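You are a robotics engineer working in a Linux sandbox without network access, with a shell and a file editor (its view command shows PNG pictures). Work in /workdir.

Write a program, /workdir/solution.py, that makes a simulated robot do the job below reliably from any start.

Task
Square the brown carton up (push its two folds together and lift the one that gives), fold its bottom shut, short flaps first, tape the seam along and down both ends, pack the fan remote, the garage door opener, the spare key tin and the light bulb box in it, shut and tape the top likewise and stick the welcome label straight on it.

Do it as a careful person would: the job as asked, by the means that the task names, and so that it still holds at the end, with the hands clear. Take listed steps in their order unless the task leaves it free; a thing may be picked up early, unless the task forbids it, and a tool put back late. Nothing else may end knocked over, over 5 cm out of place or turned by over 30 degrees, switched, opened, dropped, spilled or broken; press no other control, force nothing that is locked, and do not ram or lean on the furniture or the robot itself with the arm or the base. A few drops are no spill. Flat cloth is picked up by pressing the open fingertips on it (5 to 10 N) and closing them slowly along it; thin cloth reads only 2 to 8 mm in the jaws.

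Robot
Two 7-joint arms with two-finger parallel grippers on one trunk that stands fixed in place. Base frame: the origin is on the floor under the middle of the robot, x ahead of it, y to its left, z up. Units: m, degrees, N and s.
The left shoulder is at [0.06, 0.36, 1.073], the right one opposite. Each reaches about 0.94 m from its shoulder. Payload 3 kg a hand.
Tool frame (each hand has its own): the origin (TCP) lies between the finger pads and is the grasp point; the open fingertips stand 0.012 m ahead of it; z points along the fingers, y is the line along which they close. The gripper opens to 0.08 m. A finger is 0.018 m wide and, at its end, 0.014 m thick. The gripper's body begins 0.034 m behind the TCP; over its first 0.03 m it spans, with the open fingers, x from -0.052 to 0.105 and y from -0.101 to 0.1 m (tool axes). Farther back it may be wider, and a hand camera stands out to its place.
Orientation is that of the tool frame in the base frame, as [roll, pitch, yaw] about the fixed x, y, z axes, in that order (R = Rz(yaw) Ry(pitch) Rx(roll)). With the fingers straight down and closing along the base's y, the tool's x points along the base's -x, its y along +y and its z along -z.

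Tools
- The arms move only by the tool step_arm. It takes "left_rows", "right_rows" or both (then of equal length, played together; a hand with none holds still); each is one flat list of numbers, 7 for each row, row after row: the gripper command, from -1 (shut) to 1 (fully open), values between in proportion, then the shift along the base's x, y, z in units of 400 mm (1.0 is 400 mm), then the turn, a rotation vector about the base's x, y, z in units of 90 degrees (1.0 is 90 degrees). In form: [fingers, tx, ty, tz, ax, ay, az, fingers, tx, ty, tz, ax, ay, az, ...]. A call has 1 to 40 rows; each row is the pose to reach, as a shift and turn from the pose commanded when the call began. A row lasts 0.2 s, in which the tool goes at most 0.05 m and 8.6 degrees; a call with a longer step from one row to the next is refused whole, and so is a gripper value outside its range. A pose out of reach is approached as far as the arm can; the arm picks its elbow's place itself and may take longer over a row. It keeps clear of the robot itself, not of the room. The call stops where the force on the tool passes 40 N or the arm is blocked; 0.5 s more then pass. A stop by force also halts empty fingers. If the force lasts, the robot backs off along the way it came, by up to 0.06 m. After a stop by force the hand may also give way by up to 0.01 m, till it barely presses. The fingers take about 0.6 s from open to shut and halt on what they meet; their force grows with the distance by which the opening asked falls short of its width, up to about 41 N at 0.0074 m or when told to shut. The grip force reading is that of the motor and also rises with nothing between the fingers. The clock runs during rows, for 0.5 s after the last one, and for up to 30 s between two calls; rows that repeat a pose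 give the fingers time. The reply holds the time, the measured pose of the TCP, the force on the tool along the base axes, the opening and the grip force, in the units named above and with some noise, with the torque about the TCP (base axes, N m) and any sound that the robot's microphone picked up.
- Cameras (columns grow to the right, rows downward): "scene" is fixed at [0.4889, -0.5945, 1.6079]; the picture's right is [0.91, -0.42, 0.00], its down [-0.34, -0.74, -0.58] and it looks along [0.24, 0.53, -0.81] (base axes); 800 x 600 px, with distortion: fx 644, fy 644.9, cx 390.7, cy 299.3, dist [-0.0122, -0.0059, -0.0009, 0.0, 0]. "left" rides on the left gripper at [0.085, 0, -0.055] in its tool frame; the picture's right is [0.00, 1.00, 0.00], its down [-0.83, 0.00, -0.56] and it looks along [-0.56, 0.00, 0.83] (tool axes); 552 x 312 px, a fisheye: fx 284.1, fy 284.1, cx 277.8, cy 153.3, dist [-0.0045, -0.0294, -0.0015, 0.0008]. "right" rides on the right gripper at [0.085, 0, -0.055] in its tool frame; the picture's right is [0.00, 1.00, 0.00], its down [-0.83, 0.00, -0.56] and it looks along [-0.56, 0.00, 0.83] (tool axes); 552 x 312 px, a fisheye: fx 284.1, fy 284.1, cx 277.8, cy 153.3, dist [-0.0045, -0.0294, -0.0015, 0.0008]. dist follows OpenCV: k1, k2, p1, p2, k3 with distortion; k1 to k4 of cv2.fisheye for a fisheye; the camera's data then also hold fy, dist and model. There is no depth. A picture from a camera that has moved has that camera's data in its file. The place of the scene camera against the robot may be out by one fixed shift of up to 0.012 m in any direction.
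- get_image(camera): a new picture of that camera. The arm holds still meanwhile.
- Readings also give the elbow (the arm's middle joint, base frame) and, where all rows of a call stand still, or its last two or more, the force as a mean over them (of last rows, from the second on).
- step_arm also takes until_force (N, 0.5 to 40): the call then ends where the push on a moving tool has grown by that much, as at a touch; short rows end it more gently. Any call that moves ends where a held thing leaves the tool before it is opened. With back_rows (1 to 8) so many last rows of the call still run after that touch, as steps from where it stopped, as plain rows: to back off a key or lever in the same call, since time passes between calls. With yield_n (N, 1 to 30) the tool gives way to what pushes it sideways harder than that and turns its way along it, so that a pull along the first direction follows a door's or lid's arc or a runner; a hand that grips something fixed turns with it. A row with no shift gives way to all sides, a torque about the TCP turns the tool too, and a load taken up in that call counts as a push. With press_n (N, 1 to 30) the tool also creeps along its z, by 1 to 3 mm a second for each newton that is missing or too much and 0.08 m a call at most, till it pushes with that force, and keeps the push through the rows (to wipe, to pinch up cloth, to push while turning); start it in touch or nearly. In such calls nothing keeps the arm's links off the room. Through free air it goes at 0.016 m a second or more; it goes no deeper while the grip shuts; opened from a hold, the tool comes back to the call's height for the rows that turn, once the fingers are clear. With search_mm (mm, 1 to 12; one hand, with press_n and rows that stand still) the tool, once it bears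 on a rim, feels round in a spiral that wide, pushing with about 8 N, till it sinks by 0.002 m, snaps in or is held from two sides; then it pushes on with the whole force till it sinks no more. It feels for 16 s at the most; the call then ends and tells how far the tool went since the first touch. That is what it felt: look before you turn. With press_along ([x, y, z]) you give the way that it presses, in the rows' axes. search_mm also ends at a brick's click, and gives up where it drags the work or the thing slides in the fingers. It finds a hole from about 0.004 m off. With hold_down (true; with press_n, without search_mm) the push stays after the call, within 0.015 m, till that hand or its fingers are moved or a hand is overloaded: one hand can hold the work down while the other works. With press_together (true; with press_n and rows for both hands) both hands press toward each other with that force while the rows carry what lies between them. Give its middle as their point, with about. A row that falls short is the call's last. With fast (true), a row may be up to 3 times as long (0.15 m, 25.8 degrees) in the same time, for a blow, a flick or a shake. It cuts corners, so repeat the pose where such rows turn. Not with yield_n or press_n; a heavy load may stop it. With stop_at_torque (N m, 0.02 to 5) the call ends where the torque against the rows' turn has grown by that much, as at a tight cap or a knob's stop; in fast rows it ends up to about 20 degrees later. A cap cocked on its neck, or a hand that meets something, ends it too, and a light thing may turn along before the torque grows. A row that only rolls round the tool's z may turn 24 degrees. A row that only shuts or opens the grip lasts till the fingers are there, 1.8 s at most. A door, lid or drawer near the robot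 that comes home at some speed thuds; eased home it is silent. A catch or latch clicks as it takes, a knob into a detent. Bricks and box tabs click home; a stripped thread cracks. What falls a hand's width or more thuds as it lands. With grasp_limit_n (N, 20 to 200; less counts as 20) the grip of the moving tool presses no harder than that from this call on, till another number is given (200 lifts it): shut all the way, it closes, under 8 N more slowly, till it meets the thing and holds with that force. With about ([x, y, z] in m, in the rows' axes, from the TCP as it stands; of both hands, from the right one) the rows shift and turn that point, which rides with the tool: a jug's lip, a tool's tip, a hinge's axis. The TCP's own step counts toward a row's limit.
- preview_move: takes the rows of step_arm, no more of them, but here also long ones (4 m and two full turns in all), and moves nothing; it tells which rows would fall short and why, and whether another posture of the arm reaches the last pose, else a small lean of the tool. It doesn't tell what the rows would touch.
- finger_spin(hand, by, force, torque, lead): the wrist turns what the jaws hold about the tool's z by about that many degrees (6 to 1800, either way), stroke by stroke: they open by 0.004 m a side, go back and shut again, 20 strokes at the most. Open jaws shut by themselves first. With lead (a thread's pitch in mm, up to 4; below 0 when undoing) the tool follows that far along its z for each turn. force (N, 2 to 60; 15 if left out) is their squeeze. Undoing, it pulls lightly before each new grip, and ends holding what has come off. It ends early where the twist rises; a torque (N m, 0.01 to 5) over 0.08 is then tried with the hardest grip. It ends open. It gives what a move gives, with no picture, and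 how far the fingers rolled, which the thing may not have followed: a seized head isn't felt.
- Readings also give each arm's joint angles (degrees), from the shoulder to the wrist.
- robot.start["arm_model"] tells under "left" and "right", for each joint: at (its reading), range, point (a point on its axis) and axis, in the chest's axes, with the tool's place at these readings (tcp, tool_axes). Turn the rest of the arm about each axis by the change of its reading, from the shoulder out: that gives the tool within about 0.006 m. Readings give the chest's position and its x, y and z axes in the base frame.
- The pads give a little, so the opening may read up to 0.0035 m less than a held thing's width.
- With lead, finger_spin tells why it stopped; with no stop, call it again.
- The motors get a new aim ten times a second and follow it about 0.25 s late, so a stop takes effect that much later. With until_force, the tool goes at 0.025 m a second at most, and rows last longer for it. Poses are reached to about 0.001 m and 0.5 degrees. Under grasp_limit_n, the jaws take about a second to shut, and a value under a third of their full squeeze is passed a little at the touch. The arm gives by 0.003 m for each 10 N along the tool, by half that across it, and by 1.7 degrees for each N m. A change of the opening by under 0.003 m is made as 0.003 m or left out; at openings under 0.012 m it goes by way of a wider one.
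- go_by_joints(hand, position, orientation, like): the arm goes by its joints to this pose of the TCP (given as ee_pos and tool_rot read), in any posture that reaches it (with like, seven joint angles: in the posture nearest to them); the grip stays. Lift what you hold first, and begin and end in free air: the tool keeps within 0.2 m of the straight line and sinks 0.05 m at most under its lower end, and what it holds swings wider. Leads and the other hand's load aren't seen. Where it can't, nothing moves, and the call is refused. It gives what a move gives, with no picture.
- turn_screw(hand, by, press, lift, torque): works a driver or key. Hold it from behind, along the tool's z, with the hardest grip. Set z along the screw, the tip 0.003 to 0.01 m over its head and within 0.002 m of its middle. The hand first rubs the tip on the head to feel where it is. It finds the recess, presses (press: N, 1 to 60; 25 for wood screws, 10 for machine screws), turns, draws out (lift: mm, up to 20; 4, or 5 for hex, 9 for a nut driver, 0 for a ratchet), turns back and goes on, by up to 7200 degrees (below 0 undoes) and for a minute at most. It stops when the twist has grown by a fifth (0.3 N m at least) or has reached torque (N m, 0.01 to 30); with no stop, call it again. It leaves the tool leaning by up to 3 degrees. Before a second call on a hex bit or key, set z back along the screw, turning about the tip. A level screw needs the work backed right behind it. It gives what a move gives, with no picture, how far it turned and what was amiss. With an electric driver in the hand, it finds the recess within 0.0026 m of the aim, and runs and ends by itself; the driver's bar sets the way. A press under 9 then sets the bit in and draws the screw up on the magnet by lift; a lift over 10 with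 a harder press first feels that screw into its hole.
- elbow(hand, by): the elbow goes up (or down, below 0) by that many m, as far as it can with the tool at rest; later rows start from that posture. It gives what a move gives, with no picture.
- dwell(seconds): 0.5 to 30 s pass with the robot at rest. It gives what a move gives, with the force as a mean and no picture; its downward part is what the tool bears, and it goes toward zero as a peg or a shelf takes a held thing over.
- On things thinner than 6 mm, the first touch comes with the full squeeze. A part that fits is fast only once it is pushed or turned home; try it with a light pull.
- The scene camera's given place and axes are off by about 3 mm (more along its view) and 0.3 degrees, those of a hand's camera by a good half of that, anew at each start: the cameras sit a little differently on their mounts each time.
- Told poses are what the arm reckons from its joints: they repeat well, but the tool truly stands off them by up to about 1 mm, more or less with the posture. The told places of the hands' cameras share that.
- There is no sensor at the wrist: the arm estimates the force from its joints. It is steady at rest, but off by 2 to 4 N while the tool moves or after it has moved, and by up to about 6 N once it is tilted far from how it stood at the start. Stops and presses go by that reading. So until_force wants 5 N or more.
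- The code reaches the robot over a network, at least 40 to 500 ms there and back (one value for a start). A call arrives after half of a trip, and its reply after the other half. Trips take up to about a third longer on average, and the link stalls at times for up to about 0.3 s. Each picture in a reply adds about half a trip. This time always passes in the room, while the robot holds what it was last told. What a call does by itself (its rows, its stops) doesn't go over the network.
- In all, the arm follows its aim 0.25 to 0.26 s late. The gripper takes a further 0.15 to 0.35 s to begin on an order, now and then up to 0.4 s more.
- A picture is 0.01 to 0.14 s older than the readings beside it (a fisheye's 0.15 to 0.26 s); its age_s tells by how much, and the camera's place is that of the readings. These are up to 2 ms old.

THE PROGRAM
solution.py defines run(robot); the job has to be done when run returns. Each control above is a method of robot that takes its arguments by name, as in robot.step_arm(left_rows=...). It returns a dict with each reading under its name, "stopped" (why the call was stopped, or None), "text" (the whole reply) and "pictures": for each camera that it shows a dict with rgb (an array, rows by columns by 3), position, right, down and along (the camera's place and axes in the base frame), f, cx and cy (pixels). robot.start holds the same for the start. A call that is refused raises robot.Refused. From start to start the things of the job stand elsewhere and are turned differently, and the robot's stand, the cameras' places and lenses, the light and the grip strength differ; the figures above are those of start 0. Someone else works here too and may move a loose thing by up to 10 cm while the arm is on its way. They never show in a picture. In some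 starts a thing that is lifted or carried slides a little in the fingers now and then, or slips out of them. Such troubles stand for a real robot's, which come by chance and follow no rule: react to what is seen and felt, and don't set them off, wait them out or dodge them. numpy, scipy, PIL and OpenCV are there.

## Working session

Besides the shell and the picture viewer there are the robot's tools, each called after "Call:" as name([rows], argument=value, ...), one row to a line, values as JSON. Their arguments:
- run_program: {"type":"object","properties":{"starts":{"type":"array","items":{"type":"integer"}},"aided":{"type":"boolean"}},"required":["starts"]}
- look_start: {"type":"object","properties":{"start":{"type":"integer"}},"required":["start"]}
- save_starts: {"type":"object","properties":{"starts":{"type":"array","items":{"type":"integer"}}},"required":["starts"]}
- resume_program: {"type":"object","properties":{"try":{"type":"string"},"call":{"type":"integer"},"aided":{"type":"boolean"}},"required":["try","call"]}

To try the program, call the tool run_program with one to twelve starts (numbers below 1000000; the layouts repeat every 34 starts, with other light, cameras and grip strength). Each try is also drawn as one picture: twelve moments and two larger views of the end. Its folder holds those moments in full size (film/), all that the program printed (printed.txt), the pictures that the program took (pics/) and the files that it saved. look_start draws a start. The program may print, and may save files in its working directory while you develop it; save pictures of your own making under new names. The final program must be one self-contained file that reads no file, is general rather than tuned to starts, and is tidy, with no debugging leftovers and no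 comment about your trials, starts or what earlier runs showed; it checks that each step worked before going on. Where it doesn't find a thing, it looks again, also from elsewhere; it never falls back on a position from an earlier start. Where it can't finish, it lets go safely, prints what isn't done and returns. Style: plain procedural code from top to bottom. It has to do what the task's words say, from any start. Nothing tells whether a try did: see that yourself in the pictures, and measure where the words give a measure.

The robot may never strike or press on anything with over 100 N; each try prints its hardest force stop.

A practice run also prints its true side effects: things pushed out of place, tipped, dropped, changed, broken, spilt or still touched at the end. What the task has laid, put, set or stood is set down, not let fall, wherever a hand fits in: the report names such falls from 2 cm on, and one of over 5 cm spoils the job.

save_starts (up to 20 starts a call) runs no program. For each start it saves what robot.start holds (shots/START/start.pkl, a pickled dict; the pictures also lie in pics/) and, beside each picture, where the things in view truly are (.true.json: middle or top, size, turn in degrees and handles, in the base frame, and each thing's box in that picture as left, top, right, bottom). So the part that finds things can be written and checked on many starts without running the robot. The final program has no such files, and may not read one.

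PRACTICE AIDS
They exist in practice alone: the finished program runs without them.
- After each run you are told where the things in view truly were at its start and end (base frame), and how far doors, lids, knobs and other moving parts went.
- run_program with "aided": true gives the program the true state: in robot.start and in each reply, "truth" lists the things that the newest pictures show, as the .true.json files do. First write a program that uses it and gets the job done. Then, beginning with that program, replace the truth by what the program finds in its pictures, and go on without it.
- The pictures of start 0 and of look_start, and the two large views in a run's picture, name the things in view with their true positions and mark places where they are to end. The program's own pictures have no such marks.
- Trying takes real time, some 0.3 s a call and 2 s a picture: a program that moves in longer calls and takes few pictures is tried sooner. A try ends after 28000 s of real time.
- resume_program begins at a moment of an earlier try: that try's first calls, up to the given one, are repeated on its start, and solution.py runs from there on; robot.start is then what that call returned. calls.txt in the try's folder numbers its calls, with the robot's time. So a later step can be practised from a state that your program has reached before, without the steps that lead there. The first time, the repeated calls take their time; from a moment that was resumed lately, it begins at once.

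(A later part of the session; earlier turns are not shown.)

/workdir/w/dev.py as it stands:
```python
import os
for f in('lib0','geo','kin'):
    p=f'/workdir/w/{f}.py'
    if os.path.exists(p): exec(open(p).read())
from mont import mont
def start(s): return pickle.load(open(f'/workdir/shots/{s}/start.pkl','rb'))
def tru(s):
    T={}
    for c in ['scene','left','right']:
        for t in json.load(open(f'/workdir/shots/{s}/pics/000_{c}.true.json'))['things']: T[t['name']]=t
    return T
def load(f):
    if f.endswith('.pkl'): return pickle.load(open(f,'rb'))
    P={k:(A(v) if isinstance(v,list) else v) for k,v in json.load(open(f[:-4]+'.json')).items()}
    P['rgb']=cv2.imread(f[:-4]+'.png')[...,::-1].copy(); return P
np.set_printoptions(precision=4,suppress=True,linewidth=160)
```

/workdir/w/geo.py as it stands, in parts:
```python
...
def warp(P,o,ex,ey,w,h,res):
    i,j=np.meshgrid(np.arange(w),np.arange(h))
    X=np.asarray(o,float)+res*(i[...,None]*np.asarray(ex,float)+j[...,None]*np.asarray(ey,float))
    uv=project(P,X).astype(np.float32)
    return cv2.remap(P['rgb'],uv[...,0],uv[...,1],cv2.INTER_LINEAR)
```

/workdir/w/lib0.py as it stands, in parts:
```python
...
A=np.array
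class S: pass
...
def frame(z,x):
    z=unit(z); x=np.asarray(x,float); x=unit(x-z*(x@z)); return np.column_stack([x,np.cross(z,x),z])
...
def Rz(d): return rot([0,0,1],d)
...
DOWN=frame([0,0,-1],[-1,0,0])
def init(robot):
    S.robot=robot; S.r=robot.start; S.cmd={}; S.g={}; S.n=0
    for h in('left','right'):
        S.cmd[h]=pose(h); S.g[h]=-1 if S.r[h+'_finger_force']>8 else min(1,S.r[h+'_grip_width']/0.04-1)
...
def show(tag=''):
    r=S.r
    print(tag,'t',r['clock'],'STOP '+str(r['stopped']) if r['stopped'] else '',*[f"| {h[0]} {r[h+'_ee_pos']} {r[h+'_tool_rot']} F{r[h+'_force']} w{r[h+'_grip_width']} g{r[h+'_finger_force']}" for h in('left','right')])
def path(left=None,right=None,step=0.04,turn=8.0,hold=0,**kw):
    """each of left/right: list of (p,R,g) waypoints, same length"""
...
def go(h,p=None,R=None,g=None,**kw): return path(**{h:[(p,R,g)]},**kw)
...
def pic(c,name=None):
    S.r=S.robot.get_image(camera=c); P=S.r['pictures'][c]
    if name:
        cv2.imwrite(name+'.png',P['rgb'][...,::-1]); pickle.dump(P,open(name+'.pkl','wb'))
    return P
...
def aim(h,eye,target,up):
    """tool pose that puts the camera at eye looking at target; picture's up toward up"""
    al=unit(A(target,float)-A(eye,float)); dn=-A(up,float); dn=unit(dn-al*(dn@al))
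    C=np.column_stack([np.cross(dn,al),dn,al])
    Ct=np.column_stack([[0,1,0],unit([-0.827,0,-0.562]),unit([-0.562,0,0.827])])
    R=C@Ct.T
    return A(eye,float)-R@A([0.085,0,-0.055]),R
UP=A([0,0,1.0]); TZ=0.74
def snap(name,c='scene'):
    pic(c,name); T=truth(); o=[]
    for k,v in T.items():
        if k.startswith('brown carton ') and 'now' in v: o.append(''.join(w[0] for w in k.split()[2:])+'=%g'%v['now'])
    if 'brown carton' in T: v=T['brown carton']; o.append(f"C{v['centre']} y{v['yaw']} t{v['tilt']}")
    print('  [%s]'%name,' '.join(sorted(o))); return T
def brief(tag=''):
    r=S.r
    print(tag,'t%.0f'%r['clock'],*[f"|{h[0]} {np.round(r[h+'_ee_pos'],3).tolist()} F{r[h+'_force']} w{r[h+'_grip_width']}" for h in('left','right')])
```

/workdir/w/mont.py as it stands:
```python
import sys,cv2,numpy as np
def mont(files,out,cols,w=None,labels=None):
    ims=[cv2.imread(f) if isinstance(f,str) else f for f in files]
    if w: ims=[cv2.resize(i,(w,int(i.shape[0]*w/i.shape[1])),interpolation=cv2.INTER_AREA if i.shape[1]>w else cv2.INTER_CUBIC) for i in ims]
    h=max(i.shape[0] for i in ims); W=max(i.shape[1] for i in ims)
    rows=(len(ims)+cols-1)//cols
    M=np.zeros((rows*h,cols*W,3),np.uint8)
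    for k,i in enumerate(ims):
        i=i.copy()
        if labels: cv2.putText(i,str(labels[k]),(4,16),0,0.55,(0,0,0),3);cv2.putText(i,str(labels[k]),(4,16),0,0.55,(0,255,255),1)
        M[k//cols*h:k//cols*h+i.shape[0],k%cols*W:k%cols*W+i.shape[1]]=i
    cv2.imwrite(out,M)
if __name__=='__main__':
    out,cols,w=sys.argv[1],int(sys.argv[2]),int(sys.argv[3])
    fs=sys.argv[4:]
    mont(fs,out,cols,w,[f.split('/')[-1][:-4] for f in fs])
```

Call:
resume_program(try="runs/007_start19", call=34, aided=true)

```text
start 19: the program ran to its end; ended at 53 s after 18 calls; force stops 1, the hardest at 41 N; side effects: none; picture: runs/008_start19/film.png
truly, at the start (base frame, m): brown carton middle [0.634, -0.133, 0.742], turned -83.0 degrees; fan remote middle [0.723, 0.176, 0.75], turned -26.0 degrees; brown carton inside top [0.59, -0.139, 0.823], turned -83.0 degrees; garage door opener middle [0.478, 0.138, 0.75], turned 42.0 degrees; spare key tin middle [0.593, 0.082, 0.752], turned 43.0 degrees; light bulb box middle [0.679, 0.067, 0.759], turned -82.0 degrees; welcome label middle [0.821, 0.051, 0.815], turned -100.0 degrees; globe bulb middle [0.53, 0.438, 0.772], turned -90.0 degrees; brown carton back bottom flap middle [0.564, -0.304, 0.751], turned to 0.0 degrees (shut 90.0, open 0.0); brown carton back wall middle [0.654, -0.292, 0.751], turned to 178.0 degrees (shut 90.0, open 0.0); brown carton right bottom flap middle [0.571, -0.333, 0.745], turned to -0.0 degrees (shut 90.0, open 0.0); brown carton right wall middle [0.658, -0.322, 0.745], turned to 2.0 degrees (shut 90.0, open 0.0); finial nut middle [0.53, 0.482, 0.774], turned -90.0 degrees; brown carton back top flap middle [0.745, -0.28, 0.751], turned to 0.0 degrees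 (shut 90.0, open 0.0); center post middle [0.53, 0.525, 0.791], turned -90.0 degrees; brown carton right top flap middle [0.745, -0.311, 0.745], turned to -0.0 degrees (shut 90.0, open 0.0)
truly, at the end (base frame, m): brown carton middle [0.639, -0.15, 0.742], turned -84.0 degrees; fan remote middle [0.723, 0.176, 0.75], turned -26.0 degrees; garage door opener middle [0.478, 0.138, 0.75], turned 42.0 degrees; spare key tin middle [0.593, 0.082, 0.752], turned 43.0 degrees; light bulb box middle [0.681, 0.067, 0.759], turned -80.0 degrees; welcome label middle [0.821, 0.051, 0.815], turned -100.0 degrees; brown carton left wall middle [0.634, -0.095, 0.802], turned to 45.2 degrees (shut 90.0, open 0.0); brown carton back wall middle [0.651, -0.262, 0.859], turned to 134.8 degrees (shut 90.0, open 0.0); brown carton left top flap middle [0.721, -0.086, 0.802], turned to 0.0 degrees (shut 90.0, open 0.0); brown carton left bottom flap middle [0.547, -0.104, 0.802], turned to 0.0 degrees (shut 90.0, open 0.0); brown carton back top flap middle [0.742, -0.252, 0.859], turned to 0.0 degrees (shut 90.0, open 0.0); brown carton back bottom flap middle [0.56, -0.271, 0.859], turned to 0.0 degrees (shut 90.0, open 0.0); brown carton front top flap middle [0.73, -0.14, 0.742], turned to 0.1 degrees (shut 90.0, open 0.0); brown carton front bottom flap middle [0.549, -0.159, 0.742], turned to 0.1 degrees (shut 90.0, open 0.0); brown carton right wall middle [0.657, -0.317, 0.799], turned to 45.2 degrees (shut 90.0, open 0.0); brown carton right top flap middle [0.744, -0.307, 0.799], turned to -0.0 degrees (shut 90.0, open 0.0)
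truly, parts that move: brown carton back bottom flap turns from 90 (shut) to 0 (open) degrees: 0 at the start, 0 to 0 on the way, 0 at the end; brown carton back wall turns from 90 (shut) to 0 (open) degrees: 178 at the start, 74.5 to 178 on the way, 134.8 at the end; brown carton right bottom flap turns from 90 (shut) to 0 (open) degrees: -0 at the start, -0 to -0 on the way, -0 at the end; brown carton right wall turns from 90 (shut) to 0 (open) degrees: 2 at the start, 2 to 105.5 on the way, 45.2 at the end; brown carton back top flap turns from 90 (shut) to 0 (open) degrees: 0 at the start, 0 to 0 on the way, 0 at the end; brown carton right top flap turns from 90 (shut) to 0 (open) degrees: -0 at the start, -0 to -0 on the way, -0 at the end; brown carton left wall turns from 90 (shut) to 0 (open) degrees: 2 at the start, 2 to 105.5 on the way, 45.2 at the end; brown carton left top flap turns from 90 (shut) to 0 (open) degrees: 0 at the start, 0 to 0 on the way, 0 at the end
20 t38 |l [0.62, -0.008, 0.753] F[-0.8, 10.4, 2.3] w0.04 |r [0.667, -0.393, 0.804] F[-1.1, -10.0, 2.1] w0.04
  [s20] C[0.635, -0.126, 0.742] y-83.0 t0 bbf=0 btf=0 bw=158.9 fbf=0 ftf=0 lbf=0 ltf=0 lw=21.1 rbf=-0 rtf=-0 rw=21.1
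40 t40 |l [0.619, -0.01, 0.753] F[-0.2, 4.7, -1.1] w0.04 |r [0.664, -0.369, 0.853] F[-1.2, -8.4, 0.7] w0.04
  [s40] C[0.635, -0.129, 0.742] y-83.0 t0 bbf=0 bw=138.8 ftf=0 lbf=0 ltf=0 lw=41.2 rbf=-0 rtf=-0 rw=41.2
55 t41 |l [0.62, -0.009, 0.756] F[-2.4, 11.3, 5.8] w0.04 |r [0.66, -0.341, 0.88] F[2.2, -12.7, -1.6] w0.04
  [s55] C[0.635, -0.131, 0.742] y-83.0 t0 bbf=0 btf=0 bw=124.2 fbf=0 ftf=0 lbf=0 ltf=0 lw=55.9 rbf=-0 rtf=-0 rw=55.9
70 t43 |l [0.624, -0.004, 0.762] F[-3.9, 24.1, 16.7] w0.04 |r [0.656, -0.308, 0.903] F[2.0, -20.2, 6.1] w0.04
  [s70] C[0.64, -0.144, 0.742] y-84.0 t0 bbf=0 btf=0 bw=105.3 fbf=0 lbf=0 ltf=0 lw=74.7 rbf=-0 rtf=-0 rw=74.7
85 t45 |l [0.622, -0.004, 0.753] F[-3.7, 21.6, -0.9] w0.04 |r [0.651, -0.269, 0.91] F[1.5, -23.8, 3.9] w0.04
  [s85] C[0.642, -0.184, 0.743] y-84.0 t1 bbf=0 btf=0 bw=76.2 fbf=0.1 ftf=0.1 lbf=0 ltf=0 lw=103.8 rbf=-0 rtf=-0 rw=103.8
   stopped: stopped in row 5 (right hand): the force on the tool passed its limit at 41 N (the readings are from after the stop); the commanded pose is now the measured one
100 t46 |l [0.623, 0.002, 0.756] F[-0.5, 3.8, 2.9] w0.04 |r [0.65, -0.254, 0.912] F[-1.7, -3.3, 1.1] w0.04
  [s100] C[0.642, -0.176, 0.742] y-84.0 t0 bbf=0 btf=0 bw=74.5 fbf=0.1 ftf=0.1 lbf=0 ltf=0 lw=105.5 rbf=-0 rtf=-0 rw=105.5
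 t48 |l [0.623, 0.002, 0.753] F[-0.7, -0.3, 1.8] w0.04 |r [0.652, -0.271, 0.914] F[-3.0, 1.8, 8.8] w0.04
  [t1] C[0.642, -0.177, 0.742] y-84.0 t0 bbf=0 btf=0 bw=81.2 fbf=0.1 ftf=0.1 lbf=0 ltf=0 lw=98.8 rbf=-0 rtf=-0 rw=98.8
 t50 |l [0.623, 0.002, 0.753] F[-0.6, -0.3, 1.7] w0.04 |r [0.656, -0.301, 0.916] F[-5.8, 1.1, 12.3] w0.04
  [t2] C[0.642, -0.177, 0.742] y-84.0 t0 bbf=0 btf=0 bw=92.4 fbf=0.1 ftf=0.1 lbf=0 ltf=0 lw=87.6 rbf=-0 rtf=-0 rw=87.6
 t52 |l [0.623, 0.002, 0.753] F[-0.9, -0.5, 1.8] w0.04 |r [0.656, -0.302, 0.99] F[-0.9, 0.5, -2.7] w0.04
  [t3] C[0.639, -0.15, 0.742] y-84.0 t0 bbf=0 btf=0 bw=134.8 fbf=0.1 ftf=0.1 lbf=0 ltf=0 lw=45.2 rbf=-0 rtf=-0 rw=45.2
```

```bash
cd /workdir; tail -6 runs/008_start19/calls.txt | tr '\n' ';'; cat > w/e1.py <<'E'
def run(robot):
    init(robot)
    yw=math.radians(-84)
    e=A([math.cos(yw),math.sin(yw),0]); a=np.cross(UP,e)
    arc=lambda t:0.16*(e*math.cos(math.radians(t))+UP*math.sin(math.radians(t)))
    p0=S.cmd['right'][0]-arc(87.6)-UP*0.003
    pl=S.cmd['left'][0]
    path(left=[(pl-e*0.01+UP*0.02,None,None),(pl-e*0.02+UP*0.25,None,None),([0.5,0.25,1.05],DOWN,None)]); brief()
    snap('s0')
    for t0,t1 in((87.6,110),(110,130),(130,145)):
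        path(right=[(p0+arc(t),None,None) for t in np.linspace(t0,t1,6)[1:]]); brief(t1); snap(f's{t1}')
    path(right=[(p0+arc(t)+UP*0.03,None,None) for t in np.linspace(145,110,8)]);
    p=S.cmd['right'][0]
    go('right',p+UP*0.08,step=0.01); brief(); snap('t3')
    S.r=robot.dwell(seconds=10); snap('t4')
    S.r=robot.dwell(seconds=30); snap('t5')
E
cat w/lib0.py w/e1.py > solution.py
```

```text
47 48.1 s step_arm;48 48.2 s get_image;49 50.1 s step_arm;50 50.1 s get_image;51 52.4 s step_arm;52 52.5 s get_image;
```

Call:
resume_program(try="runs/008_start19", call=50, aided=true)

```text
start 19: the program ran to its end; ended at 107 s after 15 calls; force stops 2, the hardest at 52 N; side effects: none; picture: runs/009_start19/film.png
truly, at the start (base frame, m): brown carton middle [0.634, -0.133, 0.742], turned -83.0 degrees; fan remote middle [0.723, 0.176, 0.75], turned -26.0 degrees; brown carton inside top [0.59, -0.139, 0.823], turned -83.0 degrees; garage door opener middle [0.478, 0.138, 0.75], turned 42.0 degrees; spare key tin middle [0.593, 0.082, 0.752], turned 43.0 degrees; light bulb box middle [0.679, 0.067, 0.759], turned -82.0 degrees; welcome label middle [0.821, 0.051, 0.815], turned -100.0 degrees; globe bulb middle [0.53, 0.438, 0.772], turned -90.0 degrees; brown carton back bottom flap middle [0.564, -0.304, 0.751], turned to 0.0 degrees (shut 90.0, open 0.0); brown carton back wall middle [0.654, -0.292, 0.751], turned to 178.0 degrees (shut 90.0, open 0.0); brown carton right bottom flap middle [0.571, -0.333, 0.745], turned to -0.0 degrees (shut 90.0, open 0.0); brown carton right wall middle [0.658, -0.322, 0.745], turned to 2.0 degrees (shut 90.0, open 0.0); finial nut middle [0.53, 0.482, 0.774], turned -90.0 degrees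; brown carton back top flap middle [0.745, -0.28, 0.751], turned to 0.0 degrees (shut 90.0, open 0.0); center post middle [0.53, 0.525, 0.791], turned -90.0 degrees; brown carton right top flap middle [0.745, -0.311, 0.745], turned to -0.0 degrees (shut 90.0, open 0.0)
truly, at the end (base frame, m): brown carton middle [0.64, -0.15, 0.742], turned -84.0 degrees; fan remote middle [0.723, 0.176, 0.75], turned -26.0 degrees; garage door opener middle [0.478, 0.138, 0.75], turned 42.0 degrees; spare key tin middle [0.593, 0.082, 0.752], turned 43.0 degrees; light bulb box middle [0.681, 0.067, 0.759], turned -80.0 degrees; welcome label middle [0.821, 0.051, 0.815], turned -100.0 degrees; brown carton back wall middle [0.642, -0.173, 0.904], turned to 98.2 degrees (shut 90.0, open 0.0); brown carton back top flap middle [0.733, -0.164, 0.904], turned to 0.0 degrees (shut 90.0, open 0.0); brown carton back bottom flap middle [0.551, -0.182, 0.904], turned to 0.0 degrees (shut 90.0, open 0.0); brown carton right wall middle [0.652, -0.273, 0.823], turned to 81.8 degrees (shut 90.0, open 0.0); brown carton right top flap middle [0.739, -0.264, 0.822], turned to -0.0 degrees (shut 90.0, open 0.0); brown carton right bottom flap middle [0.565, -0.282, 0.822], turned to -0.0 degrees (shut 90.0, open 0.0); brown carton left wall middle [0.63, -0.05, 0.823], turned to 81.8 degrees (shut 90.0, open 0.0); brown carton left top flap middle [0.717, -0.042, 0.823], turned to 0.0 degrees (shut 90.0, open 0.0); brown carton left bottom flap middle [0.543, -0.059, 0.823], turned to 0.0 degrees (shut 90.0, open 0.0); brown carton front top flap middle [0.731, -0.141, 0.742], turned to 0.2 degrees (shut 90.0, open 0.0)
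truly, parts that move: brown carton back bottom flap turns from 90 (shut) to 0 (open) degrees: 0 at the start, 0 to 0 on the way, 0 at the end; brown carton back wall turns from 90 (shut) to 0 (open) degrees: 178 at the start, 45 to 178 on the way, 98.2 at the end; brown carton right bottom flap turns from 90 (shut) to 0 (open) degrees: -0 at the start, -0 to -0 on the way, -0 at the end; brown carton right wall turns from 90 (shut) to 0 (open) degrees: 2 at the start, 2 to 135 on the way, 81.8 at the end; brown carton back top flap turns from 90 (shut) to 0 (open) degrees: 0 at the start, 0 to 0 on the way, 0 at the end; brown carton right top flap turns from 90 (shut) to 0 (open) degrees: -0 at the start, -0 to -0 on the way, -0 at the end; brown carton left wall turns from 90 (shut) to 0 (open) degrees: 7.4 at the start, 7.4 to 135 on the way, 81.8 at the end; brown carton left top flap turns from 90 (shut) to 0 (open) degrees: 0 at the start, 0 to 0 on the way, 0 at the end
 t55 |l [0.501, 0.25, 1.05] F[-0.4, -0.3, 0.5] w0.04 |r [0.656, -0.301, 0.916] F[-4.2, 1.4, 11.0] w0.04
  [s0] C[0.642, -0.177, 0.742] y-84.0 t0 bbf=0 btf=0 bw=92.4 fbf=0.1 ftf=0.1 ltf=0 lw=87.6 rbf=-0 rtf=-0 rw=87.6
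110 t57 |l [0.501, 0.25, 1.05] F[-0.4, -0.4, 0.6] w0.04 |r [0.65, -0.238, 0.906] F[-5.9, 3.1, 18.6] w0.04
  [s110] C[0.643, -0.177, 0.742] y-84.0 t0 bbf=0 btf=0 bw=68.8 fbf=0.1 ftf=0.2 ltf=0 lw=111.2 rbf=-0 rtf=-0 rw=111.2
130 t59 |l [0.501, 0.25, 1.05] F[-0.3, -0.3, 0.9] w0.04 |r [0.646, -0.194, 0.872] F[-0.2, -4.3, 4.8] w0.04
  [s130] C[0.644, -0.188, 0.742] y-84.0 t0 bbf=0 btf=0 bw=45 fbf=0.1 ftf=0.2 ltf=0 lw=135 rbf=-0 rtf=-0 rw=135
   stopped: stopped in row 5 (right hand): the force on the tool passed its limit at 52 N (the readings are from after the stop); the commanded pose is now the measured one
145 t60 |l [0.501, 0.25, 1.05] F[1.1, 0.1, 0.4] w0.04 |r [0.648, -0.177, 0.871] F[-2.6, -1.0, 6.2] w0.04
  [s145] C[0.647, -0.171, 0.742] y-84.0 t0 bbf=0 btf=0 bw=45 fbf=0.1 ftf=0.2 ltf=0 lw=135 rbf=-0 rtf=-0 rw=135
 t65 |l [0.501, 0.25, 1.05] F[-1.1, -0.3, 0.1] w0.04 |r [0.65, -0.242, 1.012] F[-0.9, -1.6, -1.2] w0.04
  [t3] C[0.64, -0.15, 0.742] y-84.0 t0 bbf=0 btf=0 bw=98.2 ftf=0.2 lbf=0 ltf=0 lw=81.8 rbf=-0 rtf=-0 rw=81.8
  [t4] C[0.64, -0.15, 0.742] y-84.0 t0 bbf=0 btf=0 bw=98.2 ftf=0.2 lbf=0 ltf=0 lw=81.8 rbf=-0 rtf=-0 rw=81.8
  [t5] C[0.64, -0.15, 0.742] y-84.0 t0 bbf=0 btf=0 bw=98.2 ftf=0.2 lbf=0 ltf=0 lw=81.8 rbf=-0 rtf=-0 rw=81.8
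```

```bash
cd /workdir/w
python3 -c "
from dev import *
c=A([0.639,-0.521,0]); u=Rz(10)@A([1,0,0]); v=Rz(10)@A([0,1,0])
ims=[]
for f,z in (('004_start1/b0',0.785),('005_start1/b0',0.794)):
    P=load(f'../runs/{f}.pkl')
    im=warp(P,c-0.17*u+0.08*v+UP*z,u,-v,1700,800,0.0002)[...,::-1].copy()
    for i in range(-17,18):
        for j in range(-8,9): cv2.circle(im,(850+i*50,400-j*50),2 if i%5 or j%5 else 4,(255,0,255) if i and j else (0,255,0),-1)
    ims.append(im)
mont(ims,'t.png',1)
"
```

```text
(no output)
```

View /workdir/w/t.png

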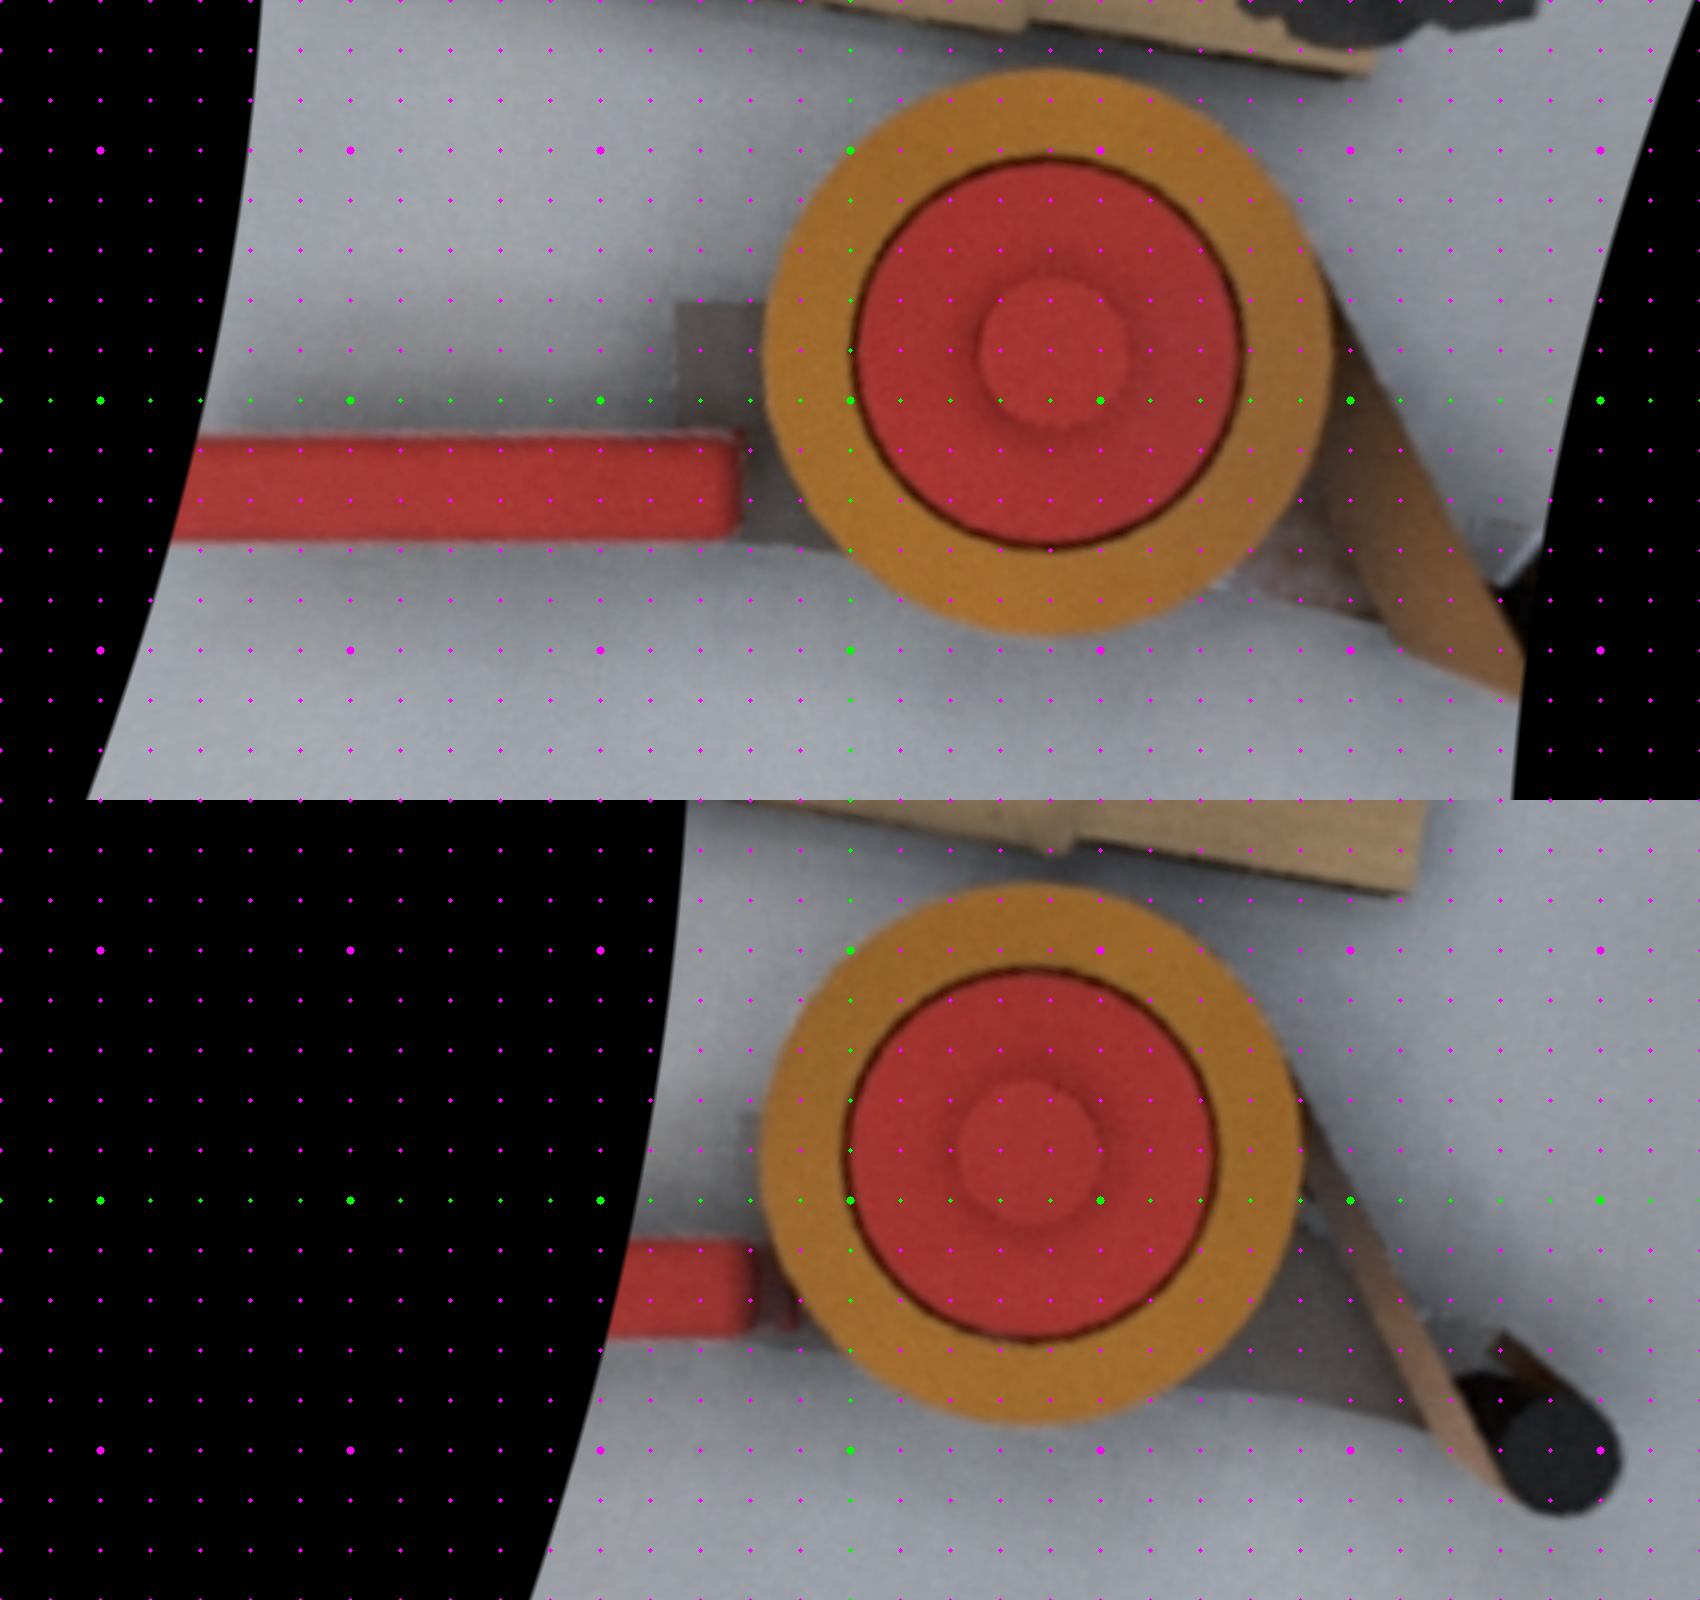

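```bash
cd /workdir
tail -2 runs/009_start19/calls.txt | tr '\n' ';'; cat > w/e1.py <<'E'
ROLLER=A([-0.1825,-0.0335,0])
def gunpose(c,z,ang):
    """roller centre c; tool z horizontal; ang = lean of the nose from straight down toward v"""
    R=frame(z,UP)@Rz(-ang)
    return A(c)-R@ROLLER,R
def gun(tag):
    T=snap(tag); g=T.get('red tape gun'); print('    ',g and (g['centre'],g['yaw'],g['tilt'],g['handles']),[ (k,v) for k,v in T.items() if 'tape' in k and 'gun' not in k])
def run(robot):
    init(robot)
    c=A([0.691,-0.54,0.769]); G=Rz(-2)
    p=c+G@[-0.04,-0.0175,0]; R=G@DOWN
    path(right=[(p+UP*0.2,R,0.4),(p+UP*0.04,R,0.4)]); go('right',p,step=0.01); go('right',g=-1,hold=4); brief()
    go('right',p+UP*0.08,step=0.01,hold=2); brief(); print(S.r['right_moment']); gun('g0')
    go('right',p+UP*0.2,step=0.02)
    z=A([0,1.0,0])
    p1,R1=gunpose([0.72,-0.45,0.82],z,10)
    go('right',p1,R1,step=0.02,turn=6); brief(); show(); gun('g1'); print(S.r['right_joint angles'])
    pl,Rl=aim('left',[0.50,-0.22,1.0],[0.68,-0.45,0.78],[0,0,1])
    go('left',pl+UP*0.1,Rl);go('left',pl,Rl); brief()
    go('right',p1-UP*0.055,step=0.02); pic('left','l0')
    go('right',p1-UP*0.09,step=0.004,until_force=9); brief(); pic('left','l1'); gun('g2')
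    p=S.cmd['right'][0]
    for k in range(4):
        go('right',p+[-0.03*(k+1),0,0],step=0.005); brief(); print(S.r['right_moment'],S.r['text'].count('sound'))
    pic('left','l2'); gun('g3')
    p=S.cmd['right'][0]
    go('right',p+[0,0,0.04],step=0.005); brief(); pic('left','l3'); gun('g4'); print(S.r['text'][-300:])
E
cat w/lib0.py w/e1.py > solution.py
```

```text
64 106.6 s dwell;65 106.7 s get_image;
```

Call:
resume_program(try="runs/009_start19", call=61, aided=true)

```text
start 19: the program crashed; ended at 82 s after 8 calls; force stops 1, the hardest at 52 N; side effects: ho gun is still touched; picture: runs/010_start19/film.png
truly, at the start (base frame, m): brown carton middle [0.634, -0.133, 0.742], turned -83.0 degrees; fan remote middle [0.723, 0.176, 0.75], turned -26.0 degrees; brown carton inside top [0.59, -0.139, 0.823], turned -83.0 degrees; garage door opener middle [0.478, 0.138, 0.75], turned 42.0 degrees; spare key tin middle [0.593, 0.082, 0.752], turned 43.0 degrees; light bulb box middle [0.679, 0.067, 0.759], turned -82.0 degrees; welcome label middle [0.821, 0.051, 0.815], turned -100.0 degrees; globe bulb middle [0.53, 0.438, 0.772], turned -90.0 degrees; brown carton back bottom flap middle [0.564, -0.304, 0.751], turned to 0.0 degrees (shut 90.0, open 0.0); brown carton back wall middle [0.654, -0.292, 0.751], turned to 178.0 degrees (shut 90.0, open 0.0); brown carton right bottom flap middle [0.571, -0.333, 0.745], turned to -0.0 degrees (shut 90.0, open 0.0); brown carton right wall middle [0.658, -0.322, 0.745], turned to 2.0 degrees (shut 90.0, open 0.0); finial nut middle [0.53, 0.482, 0.774], turned -90.0 degrees; brown carton back top flap middle [0.745, -0.28, 0.751], turned to 0.0 degrees (shut 90.0, open 0.0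); center post middle [0.53, 0.525, 0.791], turned -90.0 degrees; brown carton right top flap middle [0.745, -0.311, 0.745], turned to -0.0 degrees (shut 90.0, open 0.0)
truly, at the end (base frame, m): brown carton middle [0.64, -0.15, 0.742], turned -84.0 degrees; spare key tin middle [0.593, 0.082, 0.752], turned 43.0 degrees; light bulb box middle [0.681, 0.067, 0.759], turned -80.0 degrees; welcome label middle [0.821, 0.051, 0.815], turned -100.0 degrees; red tape gun middle [0.746, -0.45, 0.968], turned 1.0 degrees; brown carton right top flap middle [0.739, -0.264, 0.822], turned to -0.0 degrees (shut 90.0, open 0.0); brown carton right wall middle [0.652, -0.273, 0.823], turned to 81.8 degrees (shut 90.0, open 0.0); brown carton right bottom flap middle [0.565, -0.282, 0.822], turned to -0.0 degrees (shut 90.0, open 0.0); brown carton back top flap middle [0.733, -0.164, 0.904], turned to 0.0 degrees (shut 90.0, open 0.0); brown carton back wall middle [0.642, -0.173, 0.904], turned to 98.2 degrees (shut 90.0, open 0.0); globe bulb middle [0.53, 0.438, 0.772], turned -90.0 degrees; brown carton back bottom flap middle [0.551, -0.182, 0.904], turned to 0.0 degrees (shut 90.0, open 0.0); carton leaflet middle [0.992, -0.344, 0.873], turned -94.0 degrees; finial nut middle [0.53, 0.482, 0.774], turned -90.0 degrees; center post middle [0.53, 0.525, 0.791], turned -90.0 degrees; brown carton left bottom flap middle [0.543, -0.059, 0.823], turned to 0.0 degrees (shut 90.0, open 0.0)
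truly, parts that move: brown carton back bottom flap turns from 90 (shut) to 0 (open) degrees: 0 at the start, 0 to 0 on the way, 0 at the end; brown carton back wall turns from 90 (shut) to 0 (open) degrees: 178 at the start, 45 to 178 on the way, 98.2 at the end; brown carton right bottom flap turns from 90 (shut) to 0 (open) degrees: -0 at the start, -0 to -0 on the way, -0 at the end; brown carton right wall turns from 90 (shut) to 0 (open) degrees: 2 at the start, 2 to 135 on the way, 81.8 at the end; brown carton back top flap turns from 90 (shut) to 0 (open) degrees: 0 at the start, 0 to 0 on the way, 0 at the end; brown carton right top flap turns from 90 (shut) to 0 (open) degrees: -0 at the start, -0 to -0 on the way, -0 at the end; brown carton left wall turns from 90 (shut) to 0 (open) degrees: 87.6 at the start, 81.8 to 135 on the way, 81.8 at the end; brown carton left top flap turns from 90 (shut) to 0 (open) degrees: 0 at the start, 0 to 0 on the way, 0 at the end
 t73 |l [0.501, 0.25, 1.05] F[-0.7, 0.1, 0.0] w0.04 |r [0.65, -0.555, 0.769] F[-0.2, 0.6, -1.4] w0.0218
 t76 |l [0.501, 0.25, 1.05] F[-0.5, 0.0, 0.3] w0.04 |r [0.65, -0.556, 0.849] F[0.9, 0.5, -5.5] w0.0218
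[-0.19, 0.37, -0.12]
  [g0] C[0.64, -0.15, 0.742] y-84.0 t0 bbf=0 btf=0 bw=98.2 fbf=0.1 lbf=0 lw=81.8 rbf=-0 rtf=-0 rw=81.8
     ([0.691, -0.539, 0.848], -2.0, 0, [[0.597, -0.553, 0.849]]) []
 t82 |l [0.501, 0.25, 1.05] F[0.0, -1.2, -0.7] w0.04 |r [0.721, -0.45, 1.005] F[-2.3, 1.4, -1.7] w0.0218
 t 82.1  | l [0.5012, 0.2503, 1.0495] [179.8, -0.1, -180.0] F[0.0, -1.2, -0.7] w0.04 g0.0 | r [0.721, -0.4499, 1.0053] [89.4, -79.8, -179.7] F[-2.3, 1.4, -1.7] w0.0218 g40.5
  [g1] C[0.64, -0.15, 0.742] y-84.0 t0 bbf=0 btf=0 bw=98.2 lbf=0 rbf=-0 rtf=-0 rw=81.8
     ([0.745, -0.449, 0.968], 1.0, 90, [[0.712, -0.45, 1.057]]) []
Traceback (most recent call last):
  File "solution.py", line 114, in run
    go('right',p1,R1,step=0.02,turn=6); brief(); show(); gun('g1'); print(S.r['right_joint angles'])
                                                                          ~~~^^^^^^^^^^^^^^^^^^^^^^
KeyError: 'right_joint angles'
```

```bash
cd /workdir; tail -3 runs/010_start19/calls.txt | tr '\n' ';'; python3 - <<'E'
s=open('w/e1.py').read()
i=s.index("    c=A([0.691"); j=s.index("    pl,Rl=aim")
s=s[:i]+"    z=A([0,1.0,0]); p1,R1=gunpose([0.72,-0.45,0.82],z,10)\n"+s[j:]
open('w/e1.py','w').write(s)
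E
cat w/lib0.py w/e1.py > solution.py
```

```text
67 77.6 s step_arm;68 82.1 s step_arm;69 82.2 s get_image;
```

Call:
resume_program(try="runs/010_start19", call=68, aided=true)

```text
start 19: the program ran to its end; ended at 102 s after 16 calls; force stops 0; side effects: ho gun is still touched; picture: runs/011_start19/film.png
truly, at the start (base frame, m): brown carton middle [0.634, -0.133, 0.742], turned -83.0 degrees; fan remote middle [0.723, 0.176, 0.75], turned -26.0 degrees; brown carton inside top [0.59, -0.139, 0.823], turned -83.0 degrees; garage door opener middle [0.478, 0.138, 0.75], turned 42.0 degrees; spare key tin middle [0.593, 0.082, 0.752], turned 43.0 degrees; light bulb box middle [0.679, 0.067, 0.759], turned -82.0 degrees; welcome label middle [0.821, 0.051, 0.815], turned -100.0 degrees; globe bulb middle [0.53, 0.438, 0.772], turned -90.0 degrees; brown carton back bottom flap middle [0.564, -0.304, 0.751], turned to 0.0 degrees (shut 90.0, open 0.0); brown carton back wall middle [0.654, -0.292, 0.751], turned to 178.0 degrees (shut 90.0, open 0.0); brown carton right bottom flap middle [0.571, -0.333, 0.745], turned to -0.0 degrees (shut 90.0, open 0.0); brown carton right wall middle [0.658, -0.322, 0.745], turned to 2.0 degrees (shut 90.0, open 0.0); finial nut middle [0.53, 0.482, 0.774], turned -90.0 degrees; brown carton back top flap middle [0.745, -0.28, 0.751], turned to 0.0 degrees (shut 90.0, open 0.0); center post middle [0.53, 0.525, 0.791], turned -90.0 degrees; brown carton right top flap middle [0.745, -0.311, 0.745], turned to -0.0 degrees (shut 90.0, open 0.0)
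truly, at the end (base frame, m): red tape gun middle [0.625, -0.449, 0.94], turned 1.0 degrees; brown carton back bottom flap middle [0.551, -0.182, 0.904], turned to 0.0 degrees (shut 90.0, open 0.0); brown carton back wall middle [0.642, -0.173, 0.904], turned to 98.2 degrees (shut 90.0, open 0.0); brown carton right bottom flap middle [0.565, -0.282, 0.822], turned to -0.0 degrees (shut 90.0, open 0.0); brown carton right wall middle [0.652, -0.273, 0.823], turned to 81.8 degrees (shut 90.0, open 0.0); brown carton back top flap middle [0.733, -0.164, 0.904], turned to 0.0 degrees (shut 90.0, open 0.0); brown carton right top flap middle [0.739, -0.264, 0.822], turned to -0.0 degrees (shut 90.0, open 0.0); brown carton front bottom flap middle [0.549, -0.159, 0.742], turned to 0.1 degrees (shut 90.0, open 0.0); carton leaflet middle [0.992, -0.344, 0.873], turned -94.0 degrees
truly, parts that move: brown carton back bottom flap turns from 90 (shut) to 0 (open) degrees: 0 at the start, 0 to 0 on the way, 0 at the end; brown carton back wall turns from 90 (shut) to 0 (open) degrees: 178 at the start, 98.2 to 178 on the way, 98.2 at the end; brown carton right bottom flap turns from 90 (shut) to 0 (open) degrees: -0 at the start, -0 to -0 on the way, -0 at the end; brown carton right wall turns from 90 (shut) to 0 (open) degrees: 2 at the start, 2 to 81.8 on the way, 81.8 at the end; brown carton back top flap turns from 90 (shut) to 0 (open) degrees: 0 at the start, 0 to 0 on the way, 0 at the end; brown carton right top flap turns from 90 (shut) to 0 (open) degrees: -0 at the start, -0 to -0 on the way, -0 at the end; brown carton left wall turns from 90 (shut) to 0 (open) degrees: 81.8 at the start, 81.8 to 81.8 on the way, 81.8 at the end; brown carton left top flap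 turns from 90 (shut) to 0 (open) degrees: 0 at the start, 0 to 0 on the way, 0 at the end
 t88 |l [0.528, -0.217, 1.015] F[-2.7, -5.4, 2.2] w0.04 |r [0.721, -0.45, 1.006] F[-3.4, 1.1, -3.7] w0.0218
   stopped: stopped in row 6 (right hand): the force on the tool changed by as much as was asked; the commanded pose now lies on the row's line, as far along as the tool got
 t91 |l [0.528, -0.217, 1.015] F[-2.3, -4.7, 1.8] w0.04 |r [0.722, -0.45, 0.937] F[-1.3, 2.7, -2.5] w0.0218
  [g2] bbf=0 btf=0 bw=98.2 fbf=0.1 ftf=0.2 rbf=-0 rtf=-0 rw=81.8
     ([0.746, -0.449, 0.9], 1.0, 90, [[0.712, -0.449, 0.989]]) []
 t93 |l [0.528, -0.217, 1.015] F[-2.2, -4.8, 1.7] w0.04 |r [0.691, -0.45, 0.937] F[0.8, 0.4, -2.3] w0.0218
[-0.07, -0.27, 0.05] 0
 t95 |l [0.528, -0.217, 1.015] F[-2.5, -4.4, 1.7] w0.04 |r [0.662, -0.45, 0.937] F[1.0, 0.8, -0.3] w0.0218
[0.06, -0.37, 0.09] 0
 t97 |l [0.528, -0.217, 1.015] F[-2.4, -4.4, 1.8] w0.04 |r [0.631, -0.449, 0.937] F[-0.4, 1.1, 1.0] w0.0218
[-0.17, -0.33, -0.08] 0
 t98 |l [0.528, -0.217, 1.015] F[-2.0, -4.3, 2.3] w0.04 |r [0.602, -0.45, 0.937] F[-0.4, 0.0, -2.4] w0.0218
[-0.08, -0.25, -0.01] 0
  [g3] bbf=0 btf=0 bw=98.2 fbf=0.1 ftf=0.2 rbf=-0 rtf=-0 rw=81.8
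     ([0.626, -0.449, 0.9], 1.0, 90, [[0.593, -0.449, 0.989]]) []
 t101 |l [0.528, -0.217, 1.015] F[-1.9, -4.2, 2.3] w0.04 |r [0.601, -0.45, 0.977] F[-0.2, 1.2, -3.6] w0.0218
  [g4] bbf=0 btf=0 bw=98.2 fbf=0.1 ftf=0.2 rbf=-0 rtf=-0 rw=81.8
     ([0.625, -0.449, 0.94], 1.0, 90, [[0.592, -0.45, 1.029]]) []
taken
```

```bash
cd /workdir; R=runs/011_start19; python3 w/mont.py w/t.png 2 700 $R/l1.png $R/l3.png $R/g2.png $R/g4.png; tail -c 300 $R/printed.txt
```

```text
, -0.449, 0.9], 1.0, 90, [[0.593, -0.449, 0.989]]) []
 t101 |l [0.528, -0.217, 1.015] F[-1.9, -4.2, 2.3] w0.04 |r [0.601, -0.45, 0.977] F[-0.2, 1.2, -3.6] w0.0218
  [g4] bbf=0 btf=0 bw=98.2 fbf=0.1 ftf=0.2 rbf=-0 rtf=-0 rw=81.8
     ([0.625, -0.449, 0.94], 1.0, 90, [[0.592, -0.45, 1.029]]) []
taken
```

View /workdir/w/t.png

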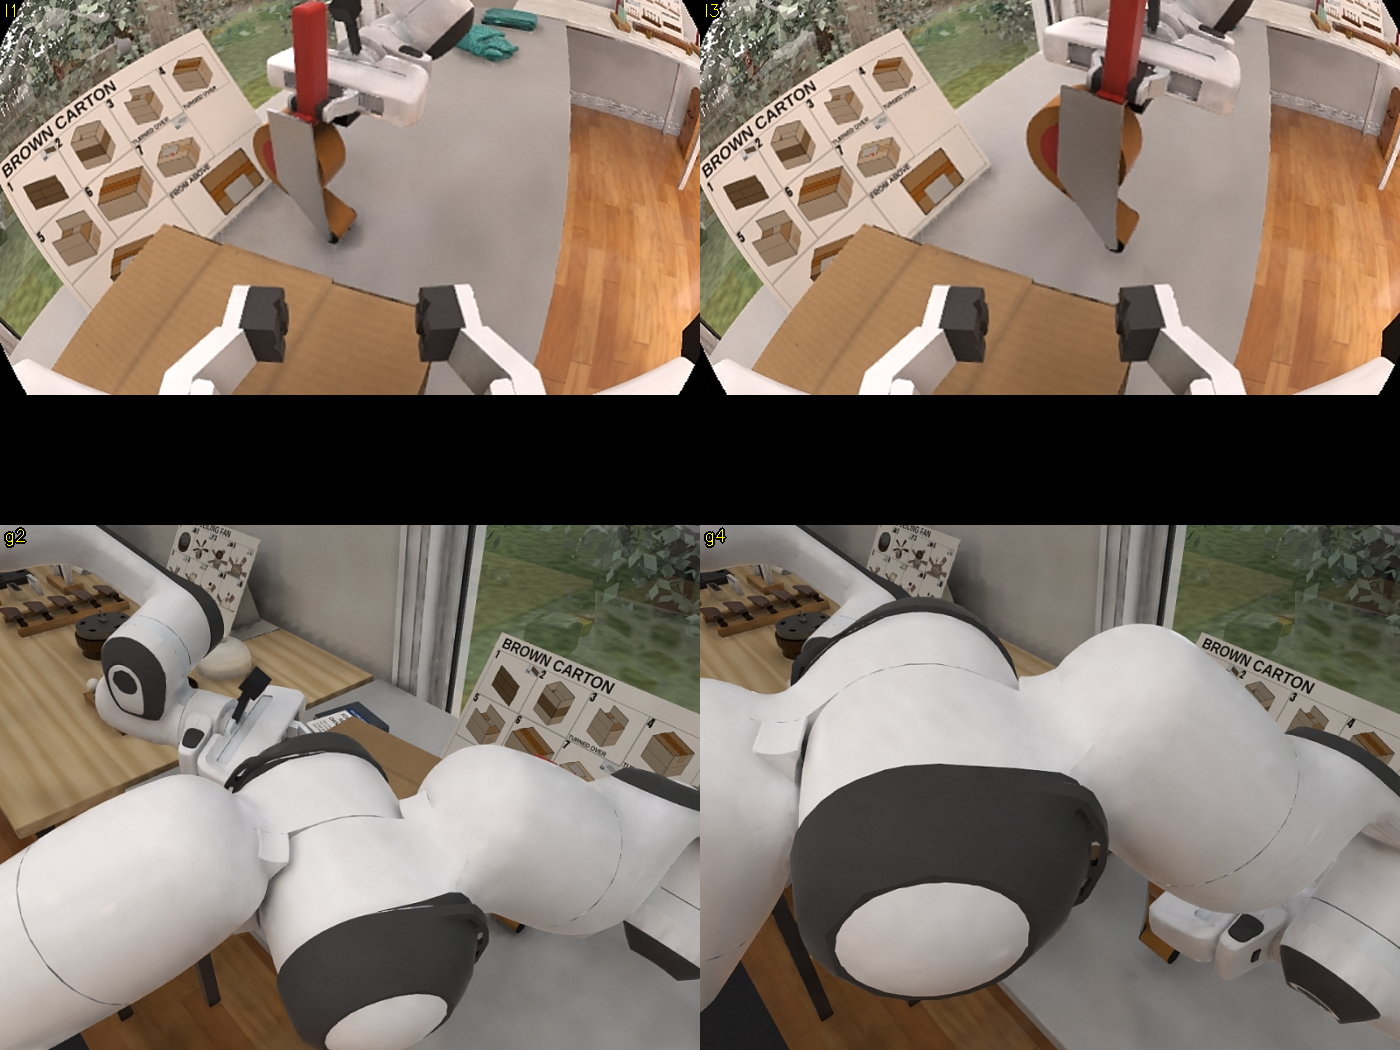

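```bash
cd /workdir; cat runs/011_start19/calls.txt | sed -n '69,76p' | tr '\n' ';'; python3 - <<'E'
s=open('w/e1.py').read()
i=s.index("    z=A([0,1.0,0])")
s=s[:i]+'''    p=S.cmd['right'][0]-UP*0.004
    go('right',p,step=0.002,hold=3); brief(); print(S.r['right_moment'])
    for k in range(4):
        go('right',p+[-0.03*(k+1),0,0],step=0.005); brief(); print(S.r['right_moment'],S.r['text'].count('sound'))
    pic('left','l2');
    p=S.cmd['right'][0]
    go('right',p+[0,0,0.04],step=0.005); brief(); pic('left','l3'); print(S.r['text'][-300:])
'''
open('w/e1.py','w').write(s)
E
cat w/lib0.py w/e1.py > solution.py
```

```text
69 87.0 s step_arm;70 87.8 s step_arm;71 89.0 s step_arm;72 89.2 s get_image;73 91.0 s step_arm;74 91.1 s get_image;75 91.3 s get_image;76 93.2 s step_arm;
```

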